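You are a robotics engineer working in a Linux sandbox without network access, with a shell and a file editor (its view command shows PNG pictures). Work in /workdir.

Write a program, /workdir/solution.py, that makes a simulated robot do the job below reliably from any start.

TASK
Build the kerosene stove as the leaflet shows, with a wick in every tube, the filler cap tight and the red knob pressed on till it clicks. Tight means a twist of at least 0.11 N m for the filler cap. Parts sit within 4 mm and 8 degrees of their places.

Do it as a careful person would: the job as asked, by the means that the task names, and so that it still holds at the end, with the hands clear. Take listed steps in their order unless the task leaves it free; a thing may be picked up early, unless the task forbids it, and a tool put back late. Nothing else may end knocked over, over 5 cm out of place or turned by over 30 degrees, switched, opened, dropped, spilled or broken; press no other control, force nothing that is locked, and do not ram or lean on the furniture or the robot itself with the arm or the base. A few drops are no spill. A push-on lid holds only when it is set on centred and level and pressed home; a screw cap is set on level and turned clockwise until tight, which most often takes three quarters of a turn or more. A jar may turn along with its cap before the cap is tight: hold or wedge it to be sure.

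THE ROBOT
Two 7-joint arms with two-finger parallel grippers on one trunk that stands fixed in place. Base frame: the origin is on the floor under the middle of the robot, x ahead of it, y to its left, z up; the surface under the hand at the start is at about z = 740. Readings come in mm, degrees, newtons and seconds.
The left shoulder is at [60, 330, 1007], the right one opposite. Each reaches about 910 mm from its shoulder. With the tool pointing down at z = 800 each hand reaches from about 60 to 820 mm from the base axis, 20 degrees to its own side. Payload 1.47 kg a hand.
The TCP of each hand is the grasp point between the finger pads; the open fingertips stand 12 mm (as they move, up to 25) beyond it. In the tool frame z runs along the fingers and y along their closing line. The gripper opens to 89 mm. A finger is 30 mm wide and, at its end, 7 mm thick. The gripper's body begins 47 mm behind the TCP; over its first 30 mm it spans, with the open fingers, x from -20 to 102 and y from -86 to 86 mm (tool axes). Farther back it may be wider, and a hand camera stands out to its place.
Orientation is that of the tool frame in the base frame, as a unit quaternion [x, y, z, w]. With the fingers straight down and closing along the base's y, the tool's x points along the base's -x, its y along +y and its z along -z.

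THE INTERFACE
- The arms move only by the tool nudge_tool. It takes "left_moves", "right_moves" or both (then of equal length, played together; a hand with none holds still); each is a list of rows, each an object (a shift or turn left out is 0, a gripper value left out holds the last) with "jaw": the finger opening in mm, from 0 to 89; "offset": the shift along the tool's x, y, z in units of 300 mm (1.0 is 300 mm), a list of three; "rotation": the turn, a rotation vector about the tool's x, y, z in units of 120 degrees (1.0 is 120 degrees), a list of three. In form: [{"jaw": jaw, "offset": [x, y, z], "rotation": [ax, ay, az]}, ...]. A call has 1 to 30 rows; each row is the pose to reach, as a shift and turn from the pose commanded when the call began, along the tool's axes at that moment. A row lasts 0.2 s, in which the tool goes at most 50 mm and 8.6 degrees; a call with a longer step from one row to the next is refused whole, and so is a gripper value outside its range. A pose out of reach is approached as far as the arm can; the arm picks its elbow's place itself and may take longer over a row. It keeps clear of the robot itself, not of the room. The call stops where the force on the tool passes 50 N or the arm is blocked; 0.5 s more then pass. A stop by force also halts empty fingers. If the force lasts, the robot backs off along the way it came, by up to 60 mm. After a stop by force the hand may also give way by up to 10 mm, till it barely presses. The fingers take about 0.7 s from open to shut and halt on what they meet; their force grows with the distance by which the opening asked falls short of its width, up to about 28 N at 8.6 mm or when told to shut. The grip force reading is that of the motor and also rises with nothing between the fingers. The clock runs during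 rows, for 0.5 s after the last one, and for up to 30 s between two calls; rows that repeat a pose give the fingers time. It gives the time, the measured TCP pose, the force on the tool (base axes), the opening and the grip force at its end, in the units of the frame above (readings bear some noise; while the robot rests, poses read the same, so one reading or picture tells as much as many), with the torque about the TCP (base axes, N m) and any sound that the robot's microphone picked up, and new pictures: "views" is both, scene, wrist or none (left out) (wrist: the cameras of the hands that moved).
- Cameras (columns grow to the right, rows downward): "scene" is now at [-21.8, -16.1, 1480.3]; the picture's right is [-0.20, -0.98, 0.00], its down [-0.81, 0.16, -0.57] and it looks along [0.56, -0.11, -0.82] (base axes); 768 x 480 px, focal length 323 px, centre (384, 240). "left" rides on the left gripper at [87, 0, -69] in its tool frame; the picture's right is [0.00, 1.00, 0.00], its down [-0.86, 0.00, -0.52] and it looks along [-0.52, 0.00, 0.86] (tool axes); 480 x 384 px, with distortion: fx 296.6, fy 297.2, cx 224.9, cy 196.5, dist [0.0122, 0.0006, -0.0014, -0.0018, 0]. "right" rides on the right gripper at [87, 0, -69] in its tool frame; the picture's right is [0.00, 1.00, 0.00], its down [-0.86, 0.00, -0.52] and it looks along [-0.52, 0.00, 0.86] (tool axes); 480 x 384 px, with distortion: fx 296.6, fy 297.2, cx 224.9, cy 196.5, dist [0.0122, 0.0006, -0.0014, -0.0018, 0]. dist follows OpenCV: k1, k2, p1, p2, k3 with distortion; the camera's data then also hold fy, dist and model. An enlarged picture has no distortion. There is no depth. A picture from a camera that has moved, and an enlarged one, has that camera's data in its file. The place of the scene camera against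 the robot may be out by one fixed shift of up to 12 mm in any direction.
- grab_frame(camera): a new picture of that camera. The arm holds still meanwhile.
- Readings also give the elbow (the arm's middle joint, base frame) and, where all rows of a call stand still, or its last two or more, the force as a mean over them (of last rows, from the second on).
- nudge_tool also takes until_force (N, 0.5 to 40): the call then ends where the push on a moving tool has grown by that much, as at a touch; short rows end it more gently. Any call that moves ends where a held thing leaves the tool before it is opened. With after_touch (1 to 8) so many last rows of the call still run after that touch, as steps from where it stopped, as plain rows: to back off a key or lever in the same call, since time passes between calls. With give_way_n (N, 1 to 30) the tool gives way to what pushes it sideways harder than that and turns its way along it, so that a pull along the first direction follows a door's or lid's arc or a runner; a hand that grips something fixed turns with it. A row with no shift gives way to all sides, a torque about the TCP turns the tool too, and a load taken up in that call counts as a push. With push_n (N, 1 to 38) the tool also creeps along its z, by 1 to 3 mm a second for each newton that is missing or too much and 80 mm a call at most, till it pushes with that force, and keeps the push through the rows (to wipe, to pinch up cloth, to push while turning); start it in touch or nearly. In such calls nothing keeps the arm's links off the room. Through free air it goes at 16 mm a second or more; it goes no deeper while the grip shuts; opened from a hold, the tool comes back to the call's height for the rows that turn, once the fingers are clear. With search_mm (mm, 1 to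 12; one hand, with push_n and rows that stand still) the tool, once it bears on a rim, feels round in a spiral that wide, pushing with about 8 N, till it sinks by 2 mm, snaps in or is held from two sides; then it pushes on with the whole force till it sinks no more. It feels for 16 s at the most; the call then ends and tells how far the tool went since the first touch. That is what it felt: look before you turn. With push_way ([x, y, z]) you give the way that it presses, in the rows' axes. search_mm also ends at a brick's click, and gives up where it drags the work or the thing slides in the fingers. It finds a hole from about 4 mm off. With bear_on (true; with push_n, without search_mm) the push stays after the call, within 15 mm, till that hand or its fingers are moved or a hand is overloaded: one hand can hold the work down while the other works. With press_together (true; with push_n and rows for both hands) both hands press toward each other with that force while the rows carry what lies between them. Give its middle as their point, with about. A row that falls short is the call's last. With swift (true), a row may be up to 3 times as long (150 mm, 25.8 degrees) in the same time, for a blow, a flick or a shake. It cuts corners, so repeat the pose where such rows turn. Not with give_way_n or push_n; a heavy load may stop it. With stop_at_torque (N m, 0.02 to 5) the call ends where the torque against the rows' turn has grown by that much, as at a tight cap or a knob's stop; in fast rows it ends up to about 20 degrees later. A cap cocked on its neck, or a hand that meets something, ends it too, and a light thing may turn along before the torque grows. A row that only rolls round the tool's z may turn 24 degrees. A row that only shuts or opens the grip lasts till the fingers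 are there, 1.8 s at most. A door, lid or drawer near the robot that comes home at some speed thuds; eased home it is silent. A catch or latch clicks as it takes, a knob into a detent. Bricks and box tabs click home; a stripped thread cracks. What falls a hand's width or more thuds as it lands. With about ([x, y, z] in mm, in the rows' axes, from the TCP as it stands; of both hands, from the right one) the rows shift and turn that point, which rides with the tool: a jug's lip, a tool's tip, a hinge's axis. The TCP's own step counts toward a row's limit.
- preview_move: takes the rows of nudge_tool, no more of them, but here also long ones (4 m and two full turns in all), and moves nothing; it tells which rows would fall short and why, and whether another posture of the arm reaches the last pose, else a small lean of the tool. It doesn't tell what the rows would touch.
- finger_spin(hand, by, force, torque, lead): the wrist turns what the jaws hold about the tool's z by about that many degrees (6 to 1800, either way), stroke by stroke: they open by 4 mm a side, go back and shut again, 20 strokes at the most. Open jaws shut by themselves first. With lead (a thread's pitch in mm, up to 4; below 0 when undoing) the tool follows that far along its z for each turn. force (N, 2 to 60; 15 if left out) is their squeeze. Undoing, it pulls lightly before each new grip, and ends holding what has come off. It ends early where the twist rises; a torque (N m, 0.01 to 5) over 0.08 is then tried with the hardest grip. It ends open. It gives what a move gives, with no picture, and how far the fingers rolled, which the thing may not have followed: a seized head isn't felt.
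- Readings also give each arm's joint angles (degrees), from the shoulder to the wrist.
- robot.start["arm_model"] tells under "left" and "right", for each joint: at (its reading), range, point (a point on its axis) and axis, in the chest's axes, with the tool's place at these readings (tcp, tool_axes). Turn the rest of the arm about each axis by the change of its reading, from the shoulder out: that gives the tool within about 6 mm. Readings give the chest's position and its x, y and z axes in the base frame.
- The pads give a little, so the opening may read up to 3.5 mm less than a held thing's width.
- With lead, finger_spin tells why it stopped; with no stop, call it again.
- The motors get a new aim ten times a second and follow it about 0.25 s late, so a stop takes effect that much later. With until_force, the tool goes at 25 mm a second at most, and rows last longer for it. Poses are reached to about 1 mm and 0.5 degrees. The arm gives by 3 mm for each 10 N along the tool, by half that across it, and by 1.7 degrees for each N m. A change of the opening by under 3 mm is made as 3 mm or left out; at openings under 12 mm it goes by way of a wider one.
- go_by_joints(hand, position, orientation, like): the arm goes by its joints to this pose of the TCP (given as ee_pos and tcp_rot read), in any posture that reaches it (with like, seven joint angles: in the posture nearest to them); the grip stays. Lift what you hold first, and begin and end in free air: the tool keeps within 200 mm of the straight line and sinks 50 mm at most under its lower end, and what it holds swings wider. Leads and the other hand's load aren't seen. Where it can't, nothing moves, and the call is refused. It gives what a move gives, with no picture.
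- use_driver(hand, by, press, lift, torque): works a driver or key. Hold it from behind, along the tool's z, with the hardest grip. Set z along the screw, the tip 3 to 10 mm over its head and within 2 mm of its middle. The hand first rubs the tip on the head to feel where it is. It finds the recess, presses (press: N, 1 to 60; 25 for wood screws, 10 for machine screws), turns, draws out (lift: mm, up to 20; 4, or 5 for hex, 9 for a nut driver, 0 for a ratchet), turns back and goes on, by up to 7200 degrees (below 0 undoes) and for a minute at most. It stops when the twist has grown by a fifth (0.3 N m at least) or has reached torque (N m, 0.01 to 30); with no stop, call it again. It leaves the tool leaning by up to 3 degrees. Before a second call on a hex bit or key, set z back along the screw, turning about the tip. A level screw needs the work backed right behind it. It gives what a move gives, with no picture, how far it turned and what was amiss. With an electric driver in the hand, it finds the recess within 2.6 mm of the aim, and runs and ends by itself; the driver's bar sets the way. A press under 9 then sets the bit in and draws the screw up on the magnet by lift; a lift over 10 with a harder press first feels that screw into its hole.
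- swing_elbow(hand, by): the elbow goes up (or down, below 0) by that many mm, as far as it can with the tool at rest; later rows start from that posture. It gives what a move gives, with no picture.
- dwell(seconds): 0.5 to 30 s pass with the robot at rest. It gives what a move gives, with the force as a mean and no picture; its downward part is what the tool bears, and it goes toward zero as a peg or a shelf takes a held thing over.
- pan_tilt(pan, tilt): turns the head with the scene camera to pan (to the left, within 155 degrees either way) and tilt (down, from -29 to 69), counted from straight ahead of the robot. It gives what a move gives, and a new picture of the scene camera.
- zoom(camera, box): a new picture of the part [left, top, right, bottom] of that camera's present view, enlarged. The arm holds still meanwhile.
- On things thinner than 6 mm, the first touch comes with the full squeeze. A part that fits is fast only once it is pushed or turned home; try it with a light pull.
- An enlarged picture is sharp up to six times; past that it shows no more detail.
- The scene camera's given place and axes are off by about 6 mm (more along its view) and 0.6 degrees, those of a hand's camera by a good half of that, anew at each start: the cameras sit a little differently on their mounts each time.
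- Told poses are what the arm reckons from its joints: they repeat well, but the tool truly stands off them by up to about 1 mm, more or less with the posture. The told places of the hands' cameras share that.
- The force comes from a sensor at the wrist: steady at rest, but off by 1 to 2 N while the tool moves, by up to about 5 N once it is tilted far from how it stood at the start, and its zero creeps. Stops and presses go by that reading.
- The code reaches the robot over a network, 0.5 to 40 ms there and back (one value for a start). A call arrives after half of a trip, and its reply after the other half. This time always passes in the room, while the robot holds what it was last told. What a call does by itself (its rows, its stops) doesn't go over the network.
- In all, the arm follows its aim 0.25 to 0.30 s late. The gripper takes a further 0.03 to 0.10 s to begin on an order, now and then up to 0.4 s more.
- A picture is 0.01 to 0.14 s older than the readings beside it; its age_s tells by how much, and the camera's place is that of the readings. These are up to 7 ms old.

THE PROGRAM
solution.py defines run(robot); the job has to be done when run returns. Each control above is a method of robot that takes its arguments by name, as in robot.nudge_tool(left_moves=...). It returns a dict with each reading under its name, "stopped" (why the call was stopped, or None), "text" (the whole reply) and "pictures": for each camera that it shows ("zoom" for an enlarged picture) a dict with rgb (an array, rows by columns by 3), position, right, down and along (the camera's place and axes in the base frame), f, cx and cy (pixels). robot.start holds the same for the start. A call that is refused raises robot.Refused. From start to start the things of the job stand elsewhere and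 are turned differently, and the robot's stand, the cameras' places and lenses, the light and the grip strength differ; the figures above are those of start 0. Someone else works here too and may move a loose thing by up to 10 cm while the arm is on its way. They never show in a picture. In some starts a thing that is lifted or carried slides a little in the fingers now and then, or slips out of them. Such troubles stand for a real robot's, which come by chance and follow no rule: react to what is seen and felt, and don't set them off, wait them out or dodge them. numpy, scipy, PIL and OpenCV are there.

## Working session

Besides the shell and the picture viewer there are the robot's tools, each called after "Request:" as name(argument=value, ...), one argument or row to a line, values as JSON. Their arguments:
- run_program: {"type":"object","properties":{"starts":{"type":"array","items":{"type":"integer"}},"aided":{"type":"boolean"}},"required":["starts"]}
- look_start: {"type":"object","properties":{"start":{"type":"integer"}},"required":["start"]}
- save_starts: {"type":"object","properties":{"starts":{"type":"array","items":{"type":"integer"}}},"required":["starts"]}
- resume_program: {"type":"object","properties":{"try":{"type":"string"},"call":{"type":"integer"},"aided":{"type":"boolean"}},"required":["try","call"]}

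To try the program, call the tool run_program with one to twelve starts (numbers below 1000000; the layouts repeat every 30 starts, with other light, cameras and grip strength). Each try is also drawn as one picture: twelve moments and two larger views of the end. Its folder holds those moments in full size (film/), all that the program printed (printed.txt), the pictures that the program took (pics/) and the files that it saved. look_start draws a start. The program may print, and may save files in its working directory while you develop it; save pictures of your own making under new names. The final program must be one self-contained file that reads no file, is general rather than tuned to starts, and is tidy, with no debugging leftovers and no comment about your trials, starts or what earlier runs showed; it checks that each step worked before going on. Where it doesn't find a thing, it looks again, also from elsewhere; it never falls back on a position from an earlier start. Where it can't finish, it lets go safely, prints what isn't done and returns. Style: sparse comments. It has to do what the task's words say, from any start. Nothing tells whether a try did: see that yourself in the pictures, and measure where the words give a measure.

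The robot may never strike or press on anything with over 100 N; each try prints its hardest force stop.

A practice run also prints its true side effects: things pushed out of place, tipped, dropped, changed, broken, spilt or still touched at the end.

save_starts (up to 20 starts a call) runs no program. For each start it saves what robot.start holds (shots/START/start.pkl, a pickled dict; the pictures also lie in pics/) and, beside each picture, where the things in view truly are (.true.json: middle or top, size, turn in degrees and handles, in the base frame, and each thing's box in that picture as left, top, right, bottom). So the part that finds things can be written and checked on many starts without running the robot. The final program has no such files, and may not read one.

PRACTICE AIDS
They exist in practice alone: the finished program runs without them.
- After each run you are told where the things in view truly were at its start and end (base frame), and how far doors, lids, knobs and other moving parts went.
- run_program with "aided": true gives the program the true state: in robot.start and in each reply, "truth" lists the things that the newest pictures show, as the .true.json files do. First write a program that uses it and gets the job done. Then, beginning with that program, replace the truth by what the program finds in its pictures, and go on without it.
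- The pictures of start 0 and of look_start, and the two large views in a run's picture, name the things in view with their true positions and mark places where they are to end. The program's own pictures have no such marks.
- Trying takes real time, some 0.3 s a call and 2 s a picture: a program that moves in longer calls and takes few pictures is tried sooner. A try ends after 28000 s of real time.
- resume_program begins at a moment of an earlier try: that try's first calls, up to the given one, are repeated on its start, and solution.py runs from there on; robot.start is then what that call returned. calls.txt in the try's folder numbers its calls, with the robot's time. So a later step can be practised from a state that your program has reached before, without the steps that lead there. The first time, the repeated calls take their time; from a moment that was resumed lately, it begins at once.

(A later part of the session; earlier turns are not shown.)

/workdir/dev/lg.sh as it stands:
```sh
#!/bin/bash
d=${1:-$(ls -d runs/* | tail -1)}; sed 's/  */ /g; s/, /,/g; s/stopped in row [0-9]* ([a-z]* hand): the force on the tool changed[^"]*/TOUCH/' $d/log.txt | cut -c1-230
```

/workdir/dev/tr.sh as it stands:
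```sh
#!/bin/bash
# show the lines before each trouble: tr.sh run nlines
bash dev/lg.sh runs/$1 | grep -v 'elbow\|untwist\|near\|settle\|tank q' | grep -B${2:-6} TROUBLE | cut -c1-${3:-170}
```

Request:
run_program(
  starts=[165,178,181,182,183,184,185,186,187,188],
)

```text
start 165: the program ran to its end; ended at 1264 s after 820 calls; force stops 0; side effects: none; picture: runs/032_start165/film.png
truly, at the start (base frame, mm): stove tank middle [402.0, 70.0, 790.0], turned -87.0 degrees; wick middle [245.0, 375.0, 776.0], turned -90.0 degrees; wick middle [245.0, 335.0, 776.0], turned -90.0 degrees; wick middle [245.0, 295.0, 776.0], turned -90.0 degrees; wick middle [287.0, 455.0, 776.0], turned -90.0 degrees; wick middle [287.0, 415.0, 776.0], turned -90.0 degrees; wick middle [287.0, 375.0, 776.0], turned -90.0 degrees; wick middle [287.0, 335.0, 776.0], turned -90.0 degrees; wick middle [287.0, 295.0, 776.0], turned -90.0 degrees; inner sleeve middle [563.0, -149.0, 790.0], turned 148.0 degrees; outer sleeve middle [308.0, -277.0, 799.0], turned 162.0 degrees; heat shield middle [507.0, -365.0, 804.0], turned -173.0 degrees; flame spreader middle [413.0, -140.0, 762.0], turned -90.0 degrees; stove leg middle [250.0, -130.0, 818.0], turned -90.0 degrees; stove leg middle [295.0, -130.0, 818.0], turned -90.0 degrees; stove leg middle [340.0, -130.0, 818.0], turned -90.0 degrees
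truly, at the end (base frame, mm): stove tank middle [402.0, 68.0, 790.0], turned -87.0 degrees; wick middle [418.0, 27.0, 838.0], turned 162.0 degrees; wick middle [414.0, 111.0, 838.0], turned -132.0 degrees; wick middle [436.0, 96.0, 838.0], turned -123.0 degrees; wick middle [446.0, 70.0, 838.0], turned -112.0 degrees; inner sleeve middle [403.0, 69.0, 853.0], turned -178.0 degrees; outer sleeve middle [402.0, 69.0, 853.0], turned -94.0 degrees; heat shield middle [402.0, 68.0, 852.0], turned -115.0 degrees; flame spreader middle [403.0, 69.0, 901.0], turned -67.0 degrees; stove leg middle [350.0, 148.0, 864.0], turned -78.0 degrees; stove leg middle [359.0, -17.0, 864.0], turned -77.0 degrees; stove leg middle [497.0, 73.0, 864.0], turned -85.0 degrees; pot ring middle [402.0, 68.0, 933.0], turned 33.0 degrees; wick knob middle [308.0, 64.0, 817.0], turned -62.0 degrees; wick board middle [385.0, 355.0, 753.0], turned -90.0 degrees; burner board middle [385.0, -235.0, 759.0], turned -90.0 degrees
Trying again: the wick slipped out of the fingers.
Trying again: the wick is not where it was.
Trying again: the wick is not where it was.
Trying again: the wick is not where it was.
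Trying again: the wick is not where it was.
The stove is built.

start 178: the program ran to its end; ended at 999 s after 620 calls; force stops 0; side effects: none; picture: runs/032_start178/film.png
truly, at the start (base frame, mm): stove tank middle [519.0, -40.0, 790.0], turned -89.0 degrees; wick middle [357.0, 345.0, 776.0], turned -88.0 degrees; wick middle [359.0, 305.0, 776.0], turned -88.0 degrees; wick middle [360.0, 265.0, 776.0], turned -88.0 degrees; wick middle [362.0, 225.0, 776.0], turned -88.0 degrees; wick middle [364.0, 185.0, 776.0], turned -88.0 degrees; wick middle [399.0, 347.0, 776.0], turned -88.0 degrees; wick middle [401.0, 307.0, 776.0], turned -88.0 degrees; wick middle [402.0, 267.0, 776.0], turned -88.0 degrees; wick middle [404.0, 227.0, 776.0], turned -88.0 degrees; wick middle [405.0, 187.0, 776.0], turned -88.0 degrees; inner sleeve middle [343.0, -57.0, 782.0], turned 65.0 degrees; outer sleeve middle [364.0, -335.0, 799.0], turned 12.0 degrees; heat shield middle [486.0, -501.0, 804.0], turned 93.0 degrees; flame spreader middle [493.0, -240.0, 762.0], turned -88.0 degrees; stove leg middle [329.0, -236.0, 818.0], turned -88.0 degrees
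truly, at the end (base frame, mm): stove tank middle [520.0, -40.0, 790.0], turned -89.0 degrees; wick middle [476.0, -41.0, 838.0], turned -127.0 degrees; wick middle [485.0, -67.0, 838.0], turned -127.0 degrees; wick middle [508.0, -83.0, 838.0], turned -116.0 degrees; wick middle [534.0, -81.0, 838.0], turned -112.0 degrees; wick middle [556.0, -66.0, 838.0], turned -101.0 degrees; wick middle [484.0, -15.0, 838.0], turned -127.0 degrees; wick middle [505.0, 1.0, 838.0], turned -122.0 degrees; wick middle [533.0, 2.0, 838.0], turned -112.0 degrees; wick middle [556.0, -14.0, 838.0], turned -107.0 degrees; wick middle [564.0, -40.0, 838.0], turned -102.0 degrees; inner sleeve middle [521.0, -40.0, 853.0], turned 50.0 degrees; outer sleeve middle [521.0, -40.0, 853.0], turned 43.0 degrees; heat shield middle [520.0, -39.0, 852.0], turned 143.0 degrees; flame spreader middle [522.0, -40.0, 901.0], turned -67.0 degrees; stove leg middle [471.0, 41.0, 864.0], turned -66.0 degrees
The stove is built.

start 181: the program ran to its end; ended at 978 s after 616 calls; force stops 0; side effects: none; picture: runs/032_start181/film.png
truly, at the start (base frame, mm): stove tank middle [476.0, 62.0, 790.0], turned -81.0 degrees; wick middle [295.0, 335.0, 776.0], turned -90.0 degrees; wick middle [295.0, 295.0, 776.0], turned -90.0 degrees; wick middle [337.0, 455.0, 776.0], turned -90.0 degrees; wick middle [337.0, 415.0, 776.0], turned -90.0 degrees; wick middle [337.0, 375.0, 776.0], turned -90.0 degrees; wick middle [337.0, 335.0, 776.0], turned -90.0 degrees; wick middle [337.0, 295.0, 776.0], turned -90.0 degrees; inner sleeve middle [754.0, -73.0, 782.0], turned 17.0 degrees; outer sleeve middle [298.0, -350.0, 797.0], turned 171.0 degrees; heat shield middle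 [493.0, -308.0, 806.0], turned 175.0 degrees; flame spreader middle [463.0, -140.0, 762.0], turned -90.0 degrees; stove leg middle [300.0, -130.0, 818.0], turned -90.0 degrees; stove leg middle [345.0, -130.0, 818.0], turned -90.0 degrees; stove leg middle [390.0, -130.0, 818.0], turned -90.0 degrees; pot ring middle [525.0, 453.0, 762.0], turned -180.0 degrees
truly, at the end (base frame, mm): stove tank middle [477.0, 62.0, 790.0], turned -81.0 degrees; wick middle [497.0, 23.0, 838.0], turned -171.0 degrees; wick middle [438.0, 82.0, 838.0], turned -145.0 degrees; wick middle [457.0, 101.0, 838.0], turned -135.0 degrees; wick middle [484.0, 105.0, 838.0], turned -126.0 degrees; wick middle [508.0, 93.0, 838.0], turned -121.0 degrees; wick middle [521.0, 69.0, 838.0], turned -111.0 degrees; inner sleeve middle [476.0, 63.0, 853.0], turned 41.0 degrees; outer sleeve middle [476.0, 62.0, 853.0], turned -152.0 degrees; heat shield middle [477.0, 62.0, 852.0], turned -142.0 degrees; flame spreader middle [475.0, 62.0, 901.0], turned -71.0 degrees; stove leg middle [417.0, 136.0, 864.0], turned -71.0 degrees; stove leg middle [443.0, -27.0, 864.0], turned -96.0 degrees; stove leg middle [571.0, 77.0, 864.0], turned -81.0 degrees; pot ring middle [477.0, 61.0, 933.0], turned 159.0 degrees; filler cap middle [536.0, -11.0, 810.0], turned -5.0 degrees
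The stove is built.

start 182: the program ran to its end; ended at 1004 s after 636 calls; force stops 0; side effects: none; picture: runs/032_start182/film.png
truly, at the start (base frame, mm): stove tank middle [528.0, 72.0, 790.0], turned -96.0 degrees; wick middle [345.0, 455.0, 776.0], turned -90.0 degrees; wick middle [345.0, 415.0, 776.0], turned -90.0 degrees; wick middle [345.0, 375.0, 776.0], turned -90.0 degrees; wick middle [345.0, 335.0, 776.0], turned -90.0 degrees; wick middle [345.0, 295.0, 776.0], turned -90.0 degrees; wick middle [387.0, 455.0, 776.0], turned -90.0 degrees; wick middle [387.0, 415.0, 776.0], turned -90.0 degrees; wick middle [387.0, 375.0, 776.0], turned -90.0 degrees; wick middle [387.0, 335.0, 776.0], turned -90.0 degrees; wick middle [387.0, 295.0, 776.0], turned -90.0 degrees; inner sleeve middle [646.0, -159.0, 791.0], turned -35.0 degrees; outer sleeve middle [415.0, -332.0, 799.0], turned -58.0 degrees; heat shield middle [627.0, -355.0, 804.0], turned 20.0 degrees; flame spreader middle [526.0, -144.0, 762.0], turned -98.0 degrees; stove leg middle [367.0, -110.0, 818.0], turned -98.0 degrees
truly, at the end (base frame, mm): stove tank middle [528.0, 72.0, 790.0], turned -96.0 degrees; wick middle [545.0, 113.0, 838.0], turned -115.0 degrees; wick middle [490.0, 50.0, 838.0], turned -148.0 degrees; wick middle [510.0, 32.0, 838.0], turned -135.0 degrees; wick middle [537.0, 29.0, 838.0], turned -125.0 degrees; wick middle [561.0, 43.0, 838.0], turned -102.0 degrees; wick middle [572.0, 68.0, 838.0], turned -111.0 degrees; inner sleeve middle [529.0, 73.0, 853.0], turned -10.0 degrees; outer sleeve middle [529.0, 72.0, 853.0], turned -22.0 degrees; heat shield middle [529.0, 72.0, 852.0], turned 90.0 degrees; flame spreader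 middle [530.0, 72.0, 901.0], turned -79.0 degrees; stove leg middle [473.0, -5.0, 864.0], turned -94.0 degrees; stove leg middle [489.0, 159.0, 864.0], turned -74.0 degrees; stove leg middle [623.0, 63.0, 864.0], turned -73.0 degrees; pot ring middle [529.0, 71.0, 933.0], turned -96.0 degrees; filler cap middle [567.0, -13.0, 810.0], turned 69.0 degrees
The stove is built.

start 183: the program ran to its end; ended at 1018 s after 628 calls; force stops 0; side effects: none; picture: runs/032_start183/film.png
truly, at the start (base frame, mm): stove tank middle [485.0, 11.0, 790.0], turned -91.0 degrees; wick middle [302.0, 401.0, 776.0], turned -91.0 degrees; wick middle [301.0, 361.0, 776.0], turned -91.0 degrees; wick middle [300.0, 321.0, 776.0], turned -91.0 degrees; wick middle [299.0, 281.0, 776.0], turned -91.0 degrees; wick middle [298.0, 241.0, 776.0], turned -91.0 degrees; wick middle [344.0, 400.0, 776.0], turned -91.0 degrees; wick middle [343.0, 360.0, 776.0], turned -91.0 degrees; wick middle [342.0, 320.0, 776.0], turned -91.0 degrees; wick middle [341.0, 280.0, 776.0], turned -91.0 degrees; wick middle [340.0, 240.0, 776.0], turned -91.0 degrees; inner sleeve middle [608.0, -214.0, 788.0], turned 5.0 degrees; outer sleeve middle [378.0, -423.0, 799.0], turned -106.0 degrees; heat shield middle [555.0, -401.0, 804.0], turned -171.0 degrees; flame spreader middle [450.0, -228.0, 762.0], turned 137.0 degrees; stove leg middle [289.0, -176.0, 818.0], turned -93.0 degrees
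truly, at the end (base frame, mm): stove tank middle [485.0, 11.0, 790.0], turned -91.0 degrees; wick middle [500.0, 52.0, 838.0], turned -108.0 degrees; wick middle [449.0, -15.0, 838.0], turned -148.0 degrees; wick middle [470.0, -31.0, 838.0], turned -138.0 degrees; wick middle [498.0, -32.0, 838.0], turned -128.0 degrees; wick middle [521.0, -16.0, 838.0], turned -123.0 degrees; wick middle [530.0, 10.0, 838.0], turned -108.0 degrees; inner sleeve middle [485.0, 11.0, 853.0], turned 33.0 degrees; outer sleeve middle [486.0, 11.0, 853.0], turned -59.0 degrees; heat shield middle [485.0, 12.0, 852.0], turned -123.0 degrees; flame spreader middle [486.0, 11.0, 901.0], turned 160.0 degrees; stove leg middle [436.0, -70.0, 864.0], turned -94.0 degrees; stove leg middle [439.0, 94.0, 864.0], turned -74.0 degrees; stove leg middle [580.0, 9.0, 864.0], turned -84.0 degrees; pot ring middle [486.0, 11.0, 933.0], turned -91.0 degrees; filler cap middle [530.0, -72.0, 810.0], turned -8.0 degrees
The stove is built.

start 184: the program ran to its end; ended at 1009 s after 631 calls; force stops 0; side effects: none; picture: runs/032_start184/film.png
truly, at the start (base frame, mm): stove tank middle [549.0, -61.0, 790.0], turned -91.0 degrees; wick middle [395.0, 355.0, 776.0], turned -90.0 degrees; wick middle [395.0, 315.0, 776.0], turned -90.0 degrees; wick middle [395.0, 275.0, 776.0], turned -90.0 degrees; wick middle [395.0, 235.0, 776.0], turned -90.0 degrees; wick middle [395.0, 195.0, 776.0], turned -90.0 degrees; wick middle [437.0, 355.0, 776.0], turned -90.0 degrees; wick middle [437.0, 315.0, 776.0], turned -90.0 degrees; wick middle [437.0, 275.0, 776.0], turned -90.0 degrees; wick middle [437.0, 235.0, 776.0], turned -90.0 degrees; wick middle [437.0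, 195.0, 776.0], turned -90.0 degrees; inner sleeve middle [470.0, -314.0, 791.0], turned 162.0 degrees; outer sleeve middle [421.0, -488.0, 797.0], turned -137.0 degrees; heat shield middle [644.0, -413.0, 806.0], turned 175.0 degrees; flame spreader middle [563.0, -240.0, 762.0], turned -90.0 degrees; stove leg middle [400.0, -230.0, 818.0], turned -90.0 degrees
truly, at the end (base frame, mm): stove tank middle [549.0, -61.0, 790.0], turned -91.0 degrees; wick middle [506.0, -60.0, 838.0], turned -149.0 degrees; wick middle [514.0, -34.0, 838.0], turned -122.0 degrees; wick middle [536.0, -19.0, 838.0], turned -121.0 degrees; wick middle [563.0, -19.0, 838.0], turned -111.0 degrees; wick middle [586.0, -36.0, 838.0], turned -101.0 degrees; wick middle [513.0, -86.0, 838.0], turned -136.0 degrees; wick middle [535.0, -102.0, 838.0], turned -131.0 degrees; wick middle [562.0, -103.0, 838.0], turned -121.0 degrees; wick middle [585.0, -88.0, 838.0], turned -121.0 degrees; wick middle [594.0, -62.0, 838.0], turned -106.0 degrees; inner sleeve middle [549.0, -61.0, 853.0], turned -170.0 degrees; outer sleeve middle [549.0, -61.0, 853.0], turned -77.0 degrees; heat shield middle [549.0, -61.0, 852.0], turned -139.0 degrees; flame spreader middle [549.0, -60.0, 901.0], turned -71.0 degrees; stove leg middle [501.0, -143.0, 864.0], turned -91.0 degrees
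The stove is built.

start 185: the program ran to its end; ended at 1003 s after 622 calls; force stops 0; side effects: none; picture: runs/032_start185/film.png
truly, at the start (base frame, mm): stove tank middle [520.0, -51.0, 790.0], turned -93.0 degrees; wick middle [387.0, 350.0, 776.0], turned -89.0 degrees; wick middle [388.0, 310.0, 776.0], turned -89.0 degrees; wick middle [389.0, 270.0, 776.0], turned -89.0 degrees; wick middle [390.0, 230.0, 776.0], turned -89.0 degrees; wick middle [390.0, 190.0, 776.0], turned -89.0 degrees; wick middle [429.0, 351.0, 776.0], turned -89.0 degrees; wick middle [430.0, 311.0, 776.0], turned -89.0 degrees; wick middle [431.0, 271.0, 776.0], turned -89.0 degrees; wick middle [432.0, 231.0, 776.0], turned -89.0 degrees; wick middle [432.0, 191.0, 776.0], turned -89.0 degrees; inner sleeve middle [795.0, -73.0, 782.0], turned -179.0 degrees; outer sleeve middle [402.0, -456.0, 797.0], turned 95.0 degrees; heat shield middle [656.0, -431.0, 806.0], turned 6.0 degrees; flame spreader middle [563.0, -240.0, 762.0], turned -90.0 degrees; stove leg middle [400.0, -230.0, 818.0], turned -90.0 degrees
truly, at the end (base frame, mm): stove tank middle [521.0, -51.0, 790.0], turned -93.0 degrees; wick middle [477.0, -49.0, 838.0], turned -130.0 degrees; wick middle [486.0, -24.0, 838.0], turned -122.0 degrees; wick middle [508.0, -9.0, 838.0], turned -117.0 degrees; wick middle [536.0, -9.0, 838.0], turned -107.0 degrees; wick middle [557.0, -27.0, 838.0], turned -101.0 degrees; wick middle [483.0, -75.0, 838.0], turned -130.0 degrees; wick middle [504.0, -92.0, 838.0], turned -131.0 degrees; wick middle [532.0, -94.0, 838.0], turned -122.0 degrees; wick middle [554.0, -79.0, 838.0], turned -111.0 degrees; wick middle [564.0, -54.0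, 838.0], turned -107.0 degrees; inner sleeve middle [520.0, -51.0, 853.0], turned 178.0 degrees; outer sleeve middle [520.0, -50.0, 853.0], turned 143.0 degrees; heat shield middle [520.0, -52.0, 852.0], turned 53.0 degrees; flame spreader middle [520.0, -52.0, 901.0], turned -68.0 degrees; stove leg middle [469.0, -130.0, 864.0], turned -88.0 degrees
The stove is built.

start 186: the program ran to its end; ended at 1001 s after 618 calls; force stops 0; side effects: none; picture: runs/032_start186/film.png
truly, at the start (base frame, mm): stove tank middle [473.0, -38.0, 790.0], turned 83.0 degrees; wick middle [295.0, 355.0, 776.0], turned -90.0 degrees; wick middle [295.0, 315.0, 776.0], turned -90.0 degrees; wick middle [295.0, 275.0, 776.0], turned -90.0 degrees; wick middle [295.0, 235.0, 776.0], turned -90.0 degrees; wick middle [295.0, 195.0, 776.0], turned -90.0 degrees; wick middle [337.0, 355.0, 776.0], turned -90.0 degrees; wick middle [337.0, 315.0, 776.0], turned -90.0 degrees; wick middle [337.0, 275.0, 776.0], turned -90.0 degrees; wick middle [337.0, 235.0, 776.0], turned -90.0 degrees; wick middle [337.0, 195.0, 776.0], turned -90.0 degrees; inner sleeve middle [670.0, -224.0, 782.0], turned -69.0 degrees; outer sleeve middle [305.0, -404.0, 799.0], turned 28.0 degrees; heat shield middle [544.0, -420.0, 806.0], turned 148.0 degrees; flame spreader middle [463.0, -240.0, 762.0], turned -90.0 degrees; stove leg middle [300.0, -230.0, 818.0], turned -90.0 degrees
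truly, at the end (base frame, mm): stove tank middle [473.0, -37.0, 790.0], turned 83.0 degrees; wick middle [492.0, 3.0, 838.0], turned -107.0 degrees; wick middle [434.0, -57.0, 838.0], turned -142.0 degrees; wick middle [455.0, -77.0, 838.0], turned -132.0 degrees; wick middle [481.0, -80.0, 838.0], turned -122.0 degrees; wick middle [505.0, -67.0, 838.0], turned -117.0 degrees; wick middle [517.0, -42.0, 838.0], turned -101.0 degrees; inner sleeve middle [473.0, -37.0, 853.0], turned -41.0 degrees; outer sleeve middle [473.0, -36.0, 853.0], turned 116.0 degrees; heat shield middle [473.0, -37.0, 852.0], turned -169.0 degrees; flame spreader middle [473.0, -37.0, 901.0], turned -67.0 degrees; stove leg middle [378.0, -25.0, 864.0], turned -69.0 degrees; stove leg middle [509.0, -124.0, 864.0], turned -96.0 degrees; stove leg middle [530.0, 39.0, 864.0], turned -67.0 degrees; pot ring middle [473.0, -37.0, 933.0], turned -157.0 degrees; filler cap middle [436.0, 50.0, 810.0], turned -76.0 degrees
The stove is built.

start 187: the program ran to its end; ended at 1083 s after 674 calls; force stops 0; side effects: none; picture: runs/032_start187/film.png
truly, at the start (base frame, mm): stove tank middle [499.0, 51.0, 790.0], turned 7.0 degrees; wick middle [281.0, 459.0, 776.0], turned -90.0 degrees; wick middle [281.0, 419.0, 776.0], turned -90.0 degrees; wick middle [281.0, 379.0, 776.0], turned -90.0 degrees; wick middle [281.0, 339.0, 776.0], turned -90.0 degrees; wick middle [281.0, 299.0, 776.0], turned -90.0 degrees; wick middle [323.0, 459.0, 776.0], turned -90.0 degrees; wick middle [323.0, 419.0, 776.0], turned -90.0 degrees; wick middle [323.0, 379.0, 776.0], turned -90.0 degrees; wick middle [323.0, 339.0, 776.0], turned -90.0 degrees; wick middle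 [323.0, 299.0, 776.0], turned -90.0 degrees; inner sleeve middle [560.0, -140.0, 791.0], turned -90.0 degrees; outer sleeve middle [301.0, -226.0, 799.0], turned 111.0 degrees; heat shield middle [537.0, -300.0, 806.0], turned -54.0 degrees; flame spreader middle [463.0, -140.0, 762.0], turned -90.0 degrees; stove leg middle [300.0, -130.0, 818.0], turned -90.0 degrees
truly, at the end (base frame, mm): stove tank middle [499.0, 51.0, 790.0], turned 7.0 degrees; wick middle [455.0, 59.0, 838.0], turned -153.0 degrees; wick middle [469.0, 83.0, 838.0], turned -138.0 degrees; wick middle [493.0, 94.0, 838.0], turned -133.0 degrees; wick middle [520.0, 89.0, 838.0], turned -122.0 degrees; wick middle [539.0, 69.0, 838.0], turned -117.0 degrees; wick middle [459.0, 33.0, 838.0], turned -153.0 degrees; wick middle [477.0, 12.0, 838.0], turned -147.0 degrees; wick middle [504.0, 6.0, 838.0], turned -138.0 degrees; wick middle [529.0, 18.0, 838.0], turned -123.0 degrees; wick middle [542.0, 42.0, 838.0], turned -103.0 degrees; inner sleeve middle [499.0, 51.0, 853.0], turned -72.0 degrees; outer sleeve middle [499.0, 51.0, 853.0], turned 129.0 degrees; heat shield middle [499.0, 51.0, 852.0], turned -16.0 degrees; flame spreader middle [499.0, 51.0, 901.0], turned -73.0 degrees; stove leg middle [423.0, -6.0, 864.0], turned -94.0 degrees
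Trying again: stopped in row 5 (right hand): the held thing left the tool; the commanded pose is now the measured one.
Trying again: the inner sleeve slipped out of the fingers.
The stove is built.

start 188: the program ran to its end; ended at 1063 s after 672 calls; force stops 0; side effects: none; picture: runs/032_start188/film.png
truly, at the start (base frame, mm): stove tank middle [516.0, 54.0, 790.0], turned 178.0 degrees; wick middle [328.0, 432.0, 776.0], turned -87.0 degrees; wick middle [331.0, 392.0, 776.0], turned -87.0 degrees; wick middle [333.0, 352.0, 776.0], turned -87.0 degrees; wick middle [335.0, 312.0, 776.0], turned -87.0 degrees; wick middle [337.0, 272.0, 776.0], turned -87.0 degrees; wick middle [370.0, 435.0, 776.0], turned -87.0 degrees; wick middle [373.0, 395.0, 776.0], turned -87.0 degrees; wick middle [375.0, 355.0, 776.0], turned -87.0 degrees; wick middle [377.0, 315.0, 776.0], turned -87.0 degrees; wick middle [379.0, 275.0, 776.0], turned -87.0 degrees; inner sleeve middle [667.0, -133.0, 789.0], turned -111.0 degrees; outer sleeve middle [359.0, -364.0, 797.0], turned 177.0 degrees; heat shield middle [668.0, -312.0, 804.0], turned 74.0 degrees; flame spreader middle [517.0, -142.0, 762.0], turned -88.0 degrees; stove leg middle [353.0, -137.0, 818.0], turned -88.0 degrees
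truly, at the end (base frame, mm): stove tank middle [516.0, 53.0, 790.0], turned 178.0 degrees; wick middle [474.0, 41.0, 838.0], turned 54.0 degrees; wick middle [490.0, 19.0, 838.0], turned -138.0 degrees; wick middle [515.0, 10.0, 838.0], turned -129.0 degrees; wick middle [541.0, 17.0, 838.0], turned -119.0 degrees; wick middle [558.0, 38.0, 838.0], turned -109.0 degrees; wick middle [475.0, 68.0, 838.0], turned -139.0 degrees; wick middle [491.0, 90.0, 838.0], turned -129.0 degrees; wick middle [518.0, 97.0, 838.0], turned -119.0 degrees; wick middle [543.0, 88.0, 838.0], turned -109.0 degrees; wick middle [559.0, 65.0, 838.0], turned -104.0 degrees; inner sleeve middle [516.0, 53.0, 853.0], turned -88.0 degrees; outer sleeve middle [516.0, 54.0, 853.0], turned -134.0 degrees; heat shield middle [516.0, 53.0, 852.0], turned 111.0 degrees; flame spreader middle [517.0, 53.0, 901.0], turned -70.0 degrees; stove leg middle [436.0, 104.0, 864.0], turned -70.0 degrees
Trying again: the wick slipped out of the fingers.
The stove is built.
```

```bash
cd /workdir && bash dev/tr.sh 032_start165 22 190 | tail -130
```

```text
 play5 t 528.2 l [397.4,25.6,919.3] y-2 l22 F [0.5,-0.5,-0.3] Tz -0.02 w 10.1 q [24,14,13,106,9,77,-148] b73 e [ 0.3 0.4 -0.1] 
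 play5 t 529.7 l [397.4,25.6,908.6] y-2 l22 F [0.4,-0.6,-0.4] Tz -0.03 w 10.1 q [24,14,13,107,9,76,-148] b72 e [0.3 0.4 0.2] 
 play9 t 532.1 l [396.5,25.4,900.4] y-2 l22 F [-1.9,-0.6,-0.2] Tz -0.02 w 10.1 q [24,15,13,108,9,75,-148] b71 e [-0.6 0.2 -0. ] 
 play11 t 534.6 l [396.8,25.7,877.2] y-2 l22 F [-0.3,-0.8,-0.8] Tz -0.02 w 10.1 q [24,17,13,109,9,71,-149] b69 e [-0.3 0.5 3.8] ["TOUCH"]
lowered to 2.8 peck 0 off [-0.29 0.52]
 play3 t 536.0 l [397.8,25.6,877.1] y-2 l22 F [0.5,-0.7,0.1] Tz -0.03 w 16.4 q [24,17,13,109,8,72,-148] b69 e [ 1. -0.1 -0.1] 
 play7 t 537.9 l [397.2,25.1,916.7] y-2 l22 F [0.9,-0.7,-0.3] Tz -0.05 w 16.4 q [23,14,13,106,9,77,-147] b74 e [ 0.4 -0.7 0.4] 
 fit61 seated q 0.68 [('l',39,0.7),('s',52,0.78)] at [389.38 25.28 810.75] d [-0.89 0.01 -0.25] rot [-0.1 -0.2 -0. ] lean 0.2 sd [0.4 0.5 0.8 0.53 0.44]
==== wick go 0 t 538 cpu 77
plan wick cost 4.2 left slant 12 12 wind 39 37 open 26 level 36 stopover False cpu 79
 way left at 916 2 2 to [287.51 417.15 850.79]
 preview every row is in reach
 preview every row is in reach
 way left at 916 2 2 to [287.51 417.15 850.79]
 preview every row is in reach
 play18 t 544.9 l [288.5,417.3,852.6] y60 l12 F [0.3,0.3,-0.4] Tz 0.0 w 25.5 q [-10,-28,-16,161,-1,55,-143] b55 e [1. 0.2 1.8] 
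 play3 t 546.0 l [287.7,417.4,850.8] y60 l11 F [0.0,0.7,-0.7] Tz 0.02 w 25.5 q [-10,-29,-16,162,-1,54,-143] b54 e [0.2 0.3 0. ] 
 fit62 refit q 0.79 [('l',190,0.78),('s',169,0.81)] at [286.31 414.21 749.39] d [ 0.12 -0.45 -0.22] rot [ 0.2 -0.1 0. ] lean 0.4 sd [0.44 0.49 0.26 0.17 0.15]
 play3 t 547.5 l [287.8,416.4,850.7] y60 l11 F [-0.2,0.4,-0.3] Tz 0.03 w 25.5 q [-10,-29,-16,162,-1,54,-143] b54 e [ 0.3 -0. 0.1] 
 play10 t 550.1 l [287.4,416.5,812.0] y60 l11 F [0.1,0.5,-0.2] Tz 0.02 w 25.5 q [-9,-22,-18,165,0,44,-145] b45 e [-0.3 -0.1 -0.2] 
 play3 t 551.4 l [287.4,416.5,812.1] y60 l11 F [0.2,0.5,-0.1] Tz 0.02 w 10.1 q [-9,-22,-18,165,0,44,-145] b45 e [-0.3 -0.1 -0.1] 
 play5 t 552.9 l [286.9,416.1,852.0] y60 l11 F [0.2,0.2,-0.2] Tz -0.01 w 0.0 q [-12,-29,-15,162,0,54,-143] b55 e [-0.6 -0.3 -0.6] ['stopped in row 5 (left hand): the held thing left the tool
TROUBLE the wick slipped out of the fingers
--
 way left at 916 2 2 to [364.75 91.36 916.07]
 preview every row is in reach
 play24 t 698.4 l [364.4,91.6,915.8] y-147 l0 F [-0.5,0.0,-0.1] Tz 0.0 w 9.4 q [-25,-24,59,137,25,58,50] b53 e [-0.4 0.2 -0.3] 
 slides [(0.68,0.67),(0.63,0.62),(0.24,0.11),(0.33,0.19),(0.34,0.21)]
 fit80 held q 0.68 [('l',63,0.7),('s',66,0.74)] at [363.88 90.86 855.52] d [-0.46 -0.54 -0.01] rot [ 0.2 -0.8 -0. ] lean 0.6 sd [0.33 0.16 0.3 0.19 0.31]
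 play5 t 702.4 l [365.4,92.6,916.0] y-147 l1 F [-0.2,0.0,0.2] Tz 0.0 w 9.4 q [-4,-15,39,138,12,55,60] b54 e [-0.2 0.5 -0.1] 
 play5 t 703.9 l [365.6,92.9,905.0] y-147 l1 F [0.0,-0.4,-0.2] Tz 0.01 w 9.4 q [-4,-14,40,138,12,53,60] b52 e [-0. 0.8 -0.1] 
 play9 t 706.3 l [365.8,92.7,897.1] y-147 l1 F [0.1,-0.2,0.0] Tz 0.01 w 9.4 q [-4,-13,40,139,12,51,60] b51 e [0.2 0.6 0. ] 
 play11 t 709.1 l [366.0,92.4,870.7] y-147 l1 F [0.0,0.1,0.0] Tz 0.01 w 9.4 q [-4,-9,42,141,9,46,62] b46 e [0.4 0.3 0.6] ["TOUCH"]
lowered to -0.4 peck 0 off [0.4 0.28]
 play3 t 710.5 l [365.9,92.4,870.7] y-147 l1 F [-0.2,0.3,-0.3] Tz 0.01 w 16.8 q [-4,-9,42,141,9,46,62] b46 e [-0.1 0. 0. ] 
 play7 t 712.4 l [366.0,92.3,909.4] y-147 l1 F [0.2,-0.3,0.2] Tz -0.01 w 16.8 q [-3,-14,39,138,12,53,60] b53 e [-0. -0.2 0.1] 
 fit83 seated q 0.57 [('l',53,0.56),('s',54,0.69)] at [364.5 91.21 811.03] d [ 0.09 -0.18 0.03] rot [ 0.1 -0. -0. ] lean 0.1 sd [0.26 0.56 0.36 0.59 0.31]
==== wick go 0 t 712 cpu 100
plan wick cost 11.6 left slant 12 12 wind 326 315 open 26 level 36 stopover False cpu 102
 way left at 909 2 2 to [246.92 454.53 850.97]
 preview every row is in reach
 preview every row is in reach
 way left at 909 2 2 to [246.92 454.53 850.97]
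 preview every row is in reach
 play27 t 722.0 l [247.4,454.4,851.1] y-0 l12 F [0.2,-0.7,0.0] Tz -0.02 w 25.5 q [-57,-35,30,164,13,58,139] b57 e [ 0.5 -0.1 0.1] 
 fit84 refit q 0.34 [('l',189,0.64),('s',170,0.0)] at [243.43 454.35 748.97] d [-0.47 -0.24 -0.83] rot [-0. 0.1 0. ] lean 0.0 sd [0.51 0.37 0.19 0.09 0.1 ]
TROUBLE the wick is not where it was
--
 way left at 1150 2 2 to [ 257.51 363.05 1075.5 ]
 preview every row is in reach
 play23 t 737.1 l [258.9,363.1,1150.0] y101 l0 F [0.3,0.1,0.1] Tz -0.01 w 25.5 q [24,-52,-14,124,-12,106,-67] b76 e [ 0.6 -0. 0. ] 
 play7 t 739.1 l [258.2,363.0,1075.4] y99 l0 F [-0.4,0.1,0.1] Tz 0.01 w 25.5 q [23,-59,-16,139,-14,98,-68] b85 e [ 0.7 -0.1 -0.1] 
 way left at 1076 2 2 to [ 325.19 498.71 1075.5 ]
 preview every row is in reach
 play19 t 743.6 l [326.1,498.6,1075.5] y-151 l0 F [0.0,-0.3,0.3] Tz 0.0 w 25.5 q [-11,-33,-15,127,-8,84,5] b84 e [ 0.9 -0.1 -0. ] 
 way left at 1076 2 2 to [ 174.57 515.91 1075.5 ]
 preview every row is in reach
 play19 t 748.1 l [175.1,516.0,1075.7] y-41 l0 F [0.4,-0.3,0.2] Tz 0.0 w 25.5 q [-48,-51,-5,139,-4,92,87] b88 e [0.5 0.1 0.2] 
 way left at 1150 2 2 to [ 330. 370. 1150.]
 preview every row is in reach
 play15 t 751.8 l [330.4,369.2,1150.2] y-90 l0 F [0.1,0.0,0.4] Tz 0.0 w 25.5 q [-28,-37,12,118,7,98,72] b82 e [ 0.4 -0.8 0.2] 
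noted bench mem ['VmHWM:\t 376392 kB\n']
plan wick cost 11.4 left slant 12 12 wind 326 315 open 26 level 36 stopover False cpu 107
 way left at 1150 2 2 to [246.92 454.53 850.97]
 preview every row is in reach
 preview every row is in reach
 way left at 1150 2 2 to [246.92 454.53 850.97]
 preview every row is in reach
 play25 t 760.7 l [247.5,454.1,850.9] y-0 l12 F [0.3,0.0,-0.4] Tz 0.0 w 25.5 q [-55,-35,29,164,12,58,140] b57 e [ 0.6 -0.4 -0.1] 
 fit85 refit q 0.33 [('l',189,0.63),('s',170,0.0)] at [243.54 454.17 748.97] d [-0.36 -0.42 -0.82] rot [-0. 0.1 0. ] lean 0.0 sd [0.5 0.37 0.19 0.09 0.1 ]
TROUBLE the wick is not where it was
--
 preview every row is in reach
 play23 t 775.8 l [259.0,362.8,1150.2] y101 l0 F [0.0,-0.2,0.3] Tz -0.01 w 25.5 q [26,-53,-15,124,-12,107,-65] b76 e [ 0.7 -0.3 0.2] 
 play7 t 777.7 l [258.2,362.7,1075.7] y99 l0 F [-0.1,-0.2,0.2] Tz -0.01 w 25.5 q [25,-59,-17,139,-15,98,-66] b85 e [ 0.7 -0.4 0.2] 
 way left at 1076 2 2 to [ 325.19 498.71 1075.5 ]
 preview every row is in reach
 play19 t 782.2 l [325.9,498.3,1075.1] y-151 l0 F [-0.2,-0.1,0.4] Tz -0.01 w 25.5 q [-9,-33,-16,128,-9,84,6] b84 e [ 0.7 -0.4 -0.4] 
 way left at 1076 2 2 to [ 174.57 515.91 1075.5 ]
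 preview every row is in reach
 play19 t 786.8 l [175.3,516.1,1075.3] y-41 l0 F [0.1,0.0,0.1] Tz 0.0 w 25.5 q [-47,-52,-6,139,-4,92,87] b88 e [ 0.7 0.2 -0.2] 
 way left at 1150 2 2 to [ 330. 370. 1150.]
 preview every row is in reach
 play15 t 790.4 l [330.4,369.3,1149.9] y-90 l0 F [0.0,-0.1,0.0] Tz 0.0 w 25.5 q [-27,-37,11,118,6,98,72] b82 e [ 0.4 -0.7 -0.1] 
noted bench mem ['VmHWM:\t 390072 kB\n']
wick [(0.58,0.7)]
plan wick cost 12.6 left slant 22 22 wind 317 315 open 26 level 36 stopover False cpu 114
 way left at 1150 2 2 to [249.26 453.04 851.53]
 preview every row is in reach
 preview every row is in reach
 way left at 1150 2 2 to [249.26 453.04 851.53]
 preview every row is in reach
 play24 t 800.7 l [249.6,452.5,852.1] y-10 l22 F [0.4,-0.8,-0.3] Tz -0.04 w 25.5 q [-53,-27,32,159,1,62,142] b61 e [ 0.3 -0.5 0.6] 
 fit86 refit q 0.29 [('l',168,0.58),('s',175,0.01)] at [243.88 454.37 748.97] d [-0.28 -0.05 -0.02] rot [-0.2 0.2 -0. ] lean 0.0 sd [0.48 0.37 0.19 0.09 0.09]
TROUBLE the wick is not where it was
--
 preview every row is in reach
 play23 t 815.6 l [259.1,363.1,1150.1] y101 l0 F [-0.2,-0.1,0.3] Tz -0.01 w 25.5 q [27,-53,-15,124,-13,107,-65] b76 e [0.7 0.2 0.1] 
 play7 t 817.5 l [258.4,362.6,1074.8] y99 l0 F [0.1,-0.3,0.5] Tz -0.01 w 25.5 q [26,-60,-18,139,-15,98,-65] b85 e [ 0.8 -0.2 0.1] 
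 way left at 1075 2 2 to [ 325.45 498.33 1074.69]
 preview every row is in reach
 play19 t 822.1 l [326.1,498.3,1074.7] y-151 l0 F [-0.2,0.4,0.3] Tz 0.0 w 25.5 q [-8,-33,-17,128,-9,84,7] b84 e [ 0.6 -0. 0. ] 
 way left at 1075 2 2 to [ 174.86 515.75 1074.69]
 preview every row is in reach
 play19 t 826.6 l [176.1,515.7,1074.5] y-41 l0 F [-0.1,-0.4,0.6] Tz -0.01 w 25.5 q [-46,-51,-6,139,-5,92,88] b88 e [ 1.2 -0.1 -0.2] 
 way left at 1150 2 2 to [ 330. 370. 1150.]
 preview every row is in reach
 play15 t 830.2 l [330.9,369.6,1150.1] y-90 l0 F [-0.2,0.1,0.1] Tz -0.01 w 25.5 q [-26,-37,10,118,6,98,73] b82 e [ 0.9 -0.4 0.1] 
noted bench mem ['VmHWM:\t 410332 kB\n']
wick [(0.59,0.7)]
plan wick cost 12.6 left slant 22 22 wind 317 315 open 26 level 36 stopover False cpu 121
 way left at 1150 2 2 to [249.29 452.89 851.49]
 preview every row is in reach
 preview every row is in reach
 way left at 1150 2 2 to [249.29 452.89 851.49]
 preview every row is in reach
 play24 t 840.9 l [249.8,452.5,851.8] y-10 l22 F [0.2,-0.5,0.1] Tz -0.03 w 25.5 q [-53,-27,32,159,1,62,143] b61 e [ 0.5 -0.4 0.3] 
 fit87 refit q 0.27 [('l',167,0.55),('s',175,0.0)] at [243.55 454.29 748.98] d [-0.62 -0.06 0.02] rot [-0.3 0.2 -0. ] lean 0.0 sd [0.51 0.38 0.19 0.09 0.1 ]
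TROUBLE the wick is not where it was
```

```bash
cd /workdir && for d in runs/032_*; do echo $d $(grep -c 'peck [1-9]' $d/printed.txt); done; cat dev/fm.py; cat src/05_dev.py
```

```text
runs/032_start165 0
runs/032_start178 0
runs/032_start181 0
runs/032_start182 0
runs/032_start183 0
runs/032_start184 0
runs/032_start185 0
runs/032_start186 0
runs/032_start187 0
runs/032_start188 0
import sys,cv2,numpy as np,glob,os
# usage: fm.py cols scale run fitnumbers...   (or run:number)
cols,s,run=int(sys.argv[1]),float(sys.argv[2]),sys.argv[3]
ims=[]
for n in sys.argv[4:]:
    r=run
    if ':' in n: r,n=n.split(':')
    d=sorted(glob.glob(f'/workdir/runs/{r}*')+glob.glob(f'/workdir/runs/*_start{r}'))[-1]
    f=glob.glob(f'{d}/fit{int(n):03d}_*.jpg')[0]
    im=cv2.resize(cv2.imread(f),None,fx=s,fy=s,interpolation=cv2.INTER_AREA)
    cv2.putText(im,r+' '+os.path.basename(f)[:-4],(3,12),0,.45,(0,255,255),1); ims.append(im)
H=max(i.shape[0] for i in ims);W=max(i.shape[1] for i in ims)
M=np.zeros(((len(ims)+cols-1)//cols*H,cols*W,3),np.uint8)
for k,i in enumerate(ims): M[k//cols*H:k//cols*H+i.shape[0],k%cols*W:k%cols*W+i.shape[1]]=i
cv2.imwrite('/workdir/view/a.png',M)
import os  #DEV
VIEWS = [0]  #DEV
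def note_view(view, picture):  #DEV
    VIEWS[0] += 1; view.number = VIEWS[0]  #DEV
    dump('view', (view.number, view.camera.name, view.hands, view.links))  #DEV
def dump(tag, data):  #DEV
    if LOG:  #DEV
        with open('dump.pkl', 'ab') as f: pickle.dump((tag, data), f)  #DEV
def note_bench(bench, views, tag='bench'):  #DEV
    dump(tag, dict(views=[v.number for v in views], cameras={n: (c.error, c.white) for n, c in bench.cameras.items()}, tank=bench.tank.pose, boards=bench.boards,  #DEV
                   **{g: [(t.kind.name, t.pose, t.seat) if isinstance(t, Part) else ('leaflet' if t.shape is LEAFLET_BULK else 'holder', t.pose, None) for t in getattr(bench, g)] for g in ('loose', 'fitted', 'fixtures')}))  #DEV
def name_of(shape): return next((n for n, s in globals().items() if s is shape and n.isupper()), None)  #DEV
FITS = [0]  #DEV
def note_fit(tag, fit, before):  #DEV
    FITS[0] += 1; q = fit.quality(); ims = []  #DEV
    d = fit.pose @ inverse(before)  #DEV
    each = [(o.view.camera.name[0], int(o.count), round(float(o.support(np.zeros((1, 6)), 1.5)[0] / (o.count + 5)), 2)) for o in fit.outlines()]  #DEV
    log(f'  fit{FITS[0]} {tag} q {q:.2f}', each, 'at', fit.pose[:3, 3], 'd', fit.pose[:3, 3] - before[:3, 3], 'rot', turn_of(d).round(1), 'lean %.1f' % lean(fit.pose), 'sd', fit.spread[:5])  #DEV
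    if tag != 'tank': dump('fit', dict(n=FITS[0], tag=tag, shape=name_of(fit.shape), start=fit.start, before=before, pose=fit.pose, axes=fit.axes, doubt=fit.doubt, q=q, views=[(v.number, v.pose, v.play) for v in fit.views], others=[(name_of(o.shape), o.pose) for o in fit.others]))  #DEV
    if tag == 'tank' and q > 0.55: return  #DEV
    for o in fit.outlines(5.0):  #DEV
        im = ((o.view.rgb / 255) ** 0.75 * 255).astype(np.uint8)[..., ::-1].copy()  #DEV
        for p in o.pixels: cv2.circle(im, tuple(np.round(p).astype(int).tolist()), 1, (255, 0, 255), -1)  #DEV
        ims.append(cv2.resize(im, None, fx=384 / im.shape[0], fy=384 / im.shape[0], interpolation=cv2.INTER_AREA))  #DEV
    if ims: cv2.imwrite(f'fit{FITS[0]:03d}_{tag}.jpg', np.hstack(ims), [cv2.IMWRITE_JPEG_QUALITY, 80])  #DEV
```

```bash
cd /workdir && python3 dev/fm.py 1 1 032_start165 84 86 88 && grep -n "fit88" runs/032_start165/printed.txt | head -2; cat src/40_arm.py
```

```text
# ---------------------------------------------------------------- arms

class Arm:
    """Its load lay in the tool's frame as taken and now lies at hold; felt is how far it hung below at a touch."""
    WRIST_BACK, WRIST_ASIDE, UPPER, FORE = 247.0, 76.0, 297.7, 351.2
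    NEAR, FAR = 160.0, 636.0
    HOME_JOINTS = [-9, -36, 0, 118, 0, 97, 81]

    def __init__(self, robot, name):
        self.robot, self.name = robot, name
        self.side = 1 if name == 'left' else -1
        self.shoulder = np.array([60.0, 330.0 * self.side, 1007.0])
        self.reply = robot.start
        self.aim = self.pose
        self.home = shift(330, 370 * self.side, 1150) @ tool_down(-90 * self.side)
        self.load = self.grip = self.taken = self.hold = self.felt = None

    def read(self, key):
        return np.array(self.reply[f'{self.name}_{key}'], float)

    @property
    def pose(self):
        pose = shift(*self.read('ee_pos'))
        pose[:3, :3] = Rotation.from_quat(self.read('tcp_rot')).as_matrix()
        return pose

    @property
    def width(self):
        return float(self.read('width'))

    @property
    def empty(self):
        return self.width < 1.5

    def bearing(self, point):
        return np.degrees(np.arctan2(point[1] - self.shoulder[1], point[0] - self.shoulder[0]))

    def winding(self, pose):
        """Roll of the wrist, 0 to 360; the last joint's stops lie at both ends."""
        return (heading(pose) - self.bearing(pose[:3, 3])) % 360

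    def wrist(self, pose):
        flange = carry(pose, [0, 0, -self.WRIST_BACK]) - self.shoulder
        aside = flange - pose[:3, 2] * (flange @ pose[:3, 2])
        return flange - self.WRIST_ASIDE * aside / norm(aside)

    def links(self):
        """Points along the upper arm and the forearm."""
        elbow, wrist = self.read('elbow'), self.shoulder + self.wrist(self.pose)
        return np.vstack([np.linspace(self.shoulder, elbow, 6), np.linspace(elbow, wrist, 7)])

    def bend(self, pose):
        """Angle by which the tool points below the forearm's axis; near 0 the wrist may flip over."""
        wrist = self.wrist(pose)
        span = norm(wrist)
        at_wrist = np.arccos(min(1, (span ** 2 + self.FORE ** 2 - self.UPPER ** 2) / (2 * span * self.FORE)))
        pitch = np.arcsin(wrist[2] / span) - at_wrist - np.radians(12.7)
        return np.degrees(np.arcsin(pose[:3, 2] @ np.r_[wrist[:2] / norm(wrist[:2]) * np.sin(pitch), -np.cos(pitch)]))

    def slack(self, pose):
        """How far inside the arm's reach a pose lies."""
        span = norm(self.wrist(pose))
        if not self.NEAR < span < self.FAR:
            return min(self.FAR - span, span - self.NEAR)
        return min(self.FAR - span, span - self.NEAR, 3 * (160 - abs(self.winding(pose) - 180)), 3 * self.bend(pose))

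    def within_reach(self, pose):
        for _ in range(4):
            wrist = self.wrist(pose)
            excess = norm(wrist) - np.clip(norm(wrist), self.NEAR, self.FAR)
            if not excess:
                break
            pose = shift(*polar(-excess, self.bearing(pose[:3, 3]))) @ pose
        return pose

    def between(self, a, b, fractions):
        """Poses on the way from a to b that keep within reach, and the wrist bent and off its stops."""
        lean_a, lean_b = (turn(z=-heading(p)) @ shift(*-p[:3, 3]) @ p for p in (a, b))
        swing = turn_of(inverse(lean_a) @ lean_b)
        wind_a, wind_b = self.winding(a), self.winding(b)
        least_bend, poses = min(25, self.bend(a), self.bend(b)), []
        for s in fractions:
            point = a[:3, 3] + s * (b[:3, 3] - a[:3, 3])
            yaw = self.bearing(point) + wind_a + s * (wind_b - wind_a)
            pose = shift(*point) @ turn(z=yaw) @ lean_a @ turn(*s * swing)
            if 0.001 < s < 0.999:
                lack = max(0, least_bend - self.bend(pose))
                pose = shift(*point) @ turn(*polar(lack, self.bearing(point) + 90)) @ shift(*-point) @ pose
                pose = self.within_reach(pose)
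            poses.append(pose)
        return poses

    def glide(self, a, b, speed=45.0, ramp=2):
        """Rows of an eased move."""
        marks = np.linspace(0, 1, 25)
        probe = self.between(a, b, marks)
        cost = np.cumsum([0] + [row_count(p, q, speed) for p, q in zip(probe, probe[1:])])
        count = int(np.ceil(cost[-1])) + ramp
        middle = np.arange(count) + 0.5
        steps = np.minimum(1, np.minimum(middle, count - middle) / max(ramp, 0.5))
        poses = [a]
        for pose in self.between(a, b, np.interp(np.cumsum(steps) / steps.sum() * cost[-1], cost, marks)):
            last, parts = poses[-1], int(row_count(poses[-1], pose, 45) / 1.08) + 1
            step = inverse(last) @ pose
            poses += [last @ motion(np.r_[step[:3, 3], turn_of(step)] * (i + 1) / parts) for i in range(parts)]
        return poses[1:]

    def rows(self, poses, jaw=None):
        rows, swing = [], np.zeros(3)
        for pose in poses:
            step = inverse(self.aim) @ pose
            short = turn_of(step)
            swing = min(short, short * (1 - 360 / max(norm(short), 1e-6)), key=lambda way: norm(way - swing))
            rows.append({'offset': (step[:3, 3] / 300).tolist(), 'rotation': (swing / 120).tolist()})
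        return rows if jaw is None else [{**row, 'jaw': float(jaw)} for row in rows]

    def play(self, poses, jaw=None, **options):
        """Runs through the poses; gives the reason for a stop, or None."""
        while poses:
            count = 1
            while count < min(30, len(poses)) and norm(turn_of(inverse(self.aim) @ poses[count])) < 170:
                count += 1
            part, poses = poses[:count], poses[count:]
            self.reply = self.robot.nudge_tool(**{f'{self.name}_moves': self.rows(part, jaw)}, **options)
            self.aim = part[-1]
            self.say(f'play{count}')  #DEV
            stop = self.reply['stopped'] or ('out of reach' if 'out of reach' in self.reply['text'] else None)
            if stop or 'push_n' in options:
                self.aim = self.pose
            if self.load and self.empty:
                part, self.load = self.load, None
                part.pose = self.pose @ self.hold
                raise Trouble(f'the {part.kind.name} slipped out of the fingers')
            if stop:
                return stop
        return None

    def settle(self):
        """Corrects the commanded pose where a stop has left it unknown."""
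        goal = self.aim
        for _ in range(3):
            miss = inverse(goal) @ self.pose
            if norm(miss[:3, 3]) < 1.5 and norm(turn_of(miss)) < 0.8:
                return
            log('   settle', miss[:3, 3], turn_of(miss))  #DEV
            self.aim = self.pose
            if self.feel(goal):
                break
        if norm(self.pose[:3, 3] - goal[:3, 3]) > 3:
            self.aim = self.pose
            raise Trouble(f'the {self.name} hand did not reach its place')

    def move(self, *goals, jaw=None, speed=45.0, rest=2):
        poses = []
        for a, b in zip((self.aim,) + goals, goals):
            poses += self.glide(a, b, speed)
        stop = self.play(poses + [goals[-1]] * rest, jaw)
        if stop:
            raise Trouble(stop)
        self.settle()

    def feel(self, goal, speed=4.0, force=4.0):
        """A slow move that ends at a touch; tells whether it did."""
        self.play(self.glide(self.aim, goal, speed, 1) + [goal], until_force=force)
        return bool(self.reply['stopped'])

    def jaws(self, opening):
        self.play([self.aim] * 3, opening)
        return self.width

    def can_follow(self, *goals):
        marks = np.linspace(0, 1, 30 // len(goals) + 1)[1:]
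        poses = [pose for a, b in zip((self.aim,) + goals, goals) for pose in self.between(a, b, marks)]
        text = self.robot.preview_move(**{f'{self.name}_moves': self.rows(poses)})['text']
        log('   preview', text[:300])  #DEV
        return 'every row is in reach' in text

    @property
    def twisted(self):
        joints = self.read('joint angles')
        return abs(joints[2]) > 55 or abs(joints[4]) > 110 or joints[5] < 0

    def untwist(self):
        """Goes home by the joints, into a posture with the elbow up."""
        self.reply = self.robot.go_by_joints(
            hand=self.name, position=self.home[:3, 3].tolist(), like=self.HOME_JOINTS,
            orientation=Rotation.from_matrix(self.home[:3, :3]).as_quat().tolist())
        self.aim = self.pose
        self.say('untwist')  #DEV

    def raise_elbow(self):
        wrist = self.wrist(self.aim)
        span = norm(wrist)
        along = (span ** 2 + self.UPPER ** 2 - self.FORE ** 2) / (2 * span)
        across = np.sqrt(max(self.UPPER ** 2 - along ** 2, 0))
        top = self.shoulder[2] + (along * wrist[2] + across * norm(wrist[:2])) / span
        sag = top - self.read('elbow')[2]
        if sag > 20:
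            with contextlib.suppress(self.robot.Refused):
                self.reply = self.robot.swing_elbow(hand=self.name, by=float(sag))
            self.say(f'elbow {sag:.0f}')  #DEV

    def say(self, tag):  #DEV
        L, h = self.reply, self.name  #DEV
        extra = [l for l in L['text'].split('\n') if not l.startswith(('time', 'left_', 'right_', 'chest', 'head', 'left joints', 'right joints'))]  #DEV
        log('   ', tag, 't', L['time'], h[0], L[h + '_ee_pos'], 'y%.0f l%.0f' % (heading(self.pose), 180 - lean(self.pose)), 'F', L[h + '_ft_force'], 'Tz', L[h + '_ft_torque'][2], 'w', L[h + '_width'], 'q', [int(q) for q in L[h + '_joint angles']], 'b%.0f' % self.bend(self.pose), 'e', (self.pose - self.aim)[:3, 3].round(1), extra or '')  #DEV
```

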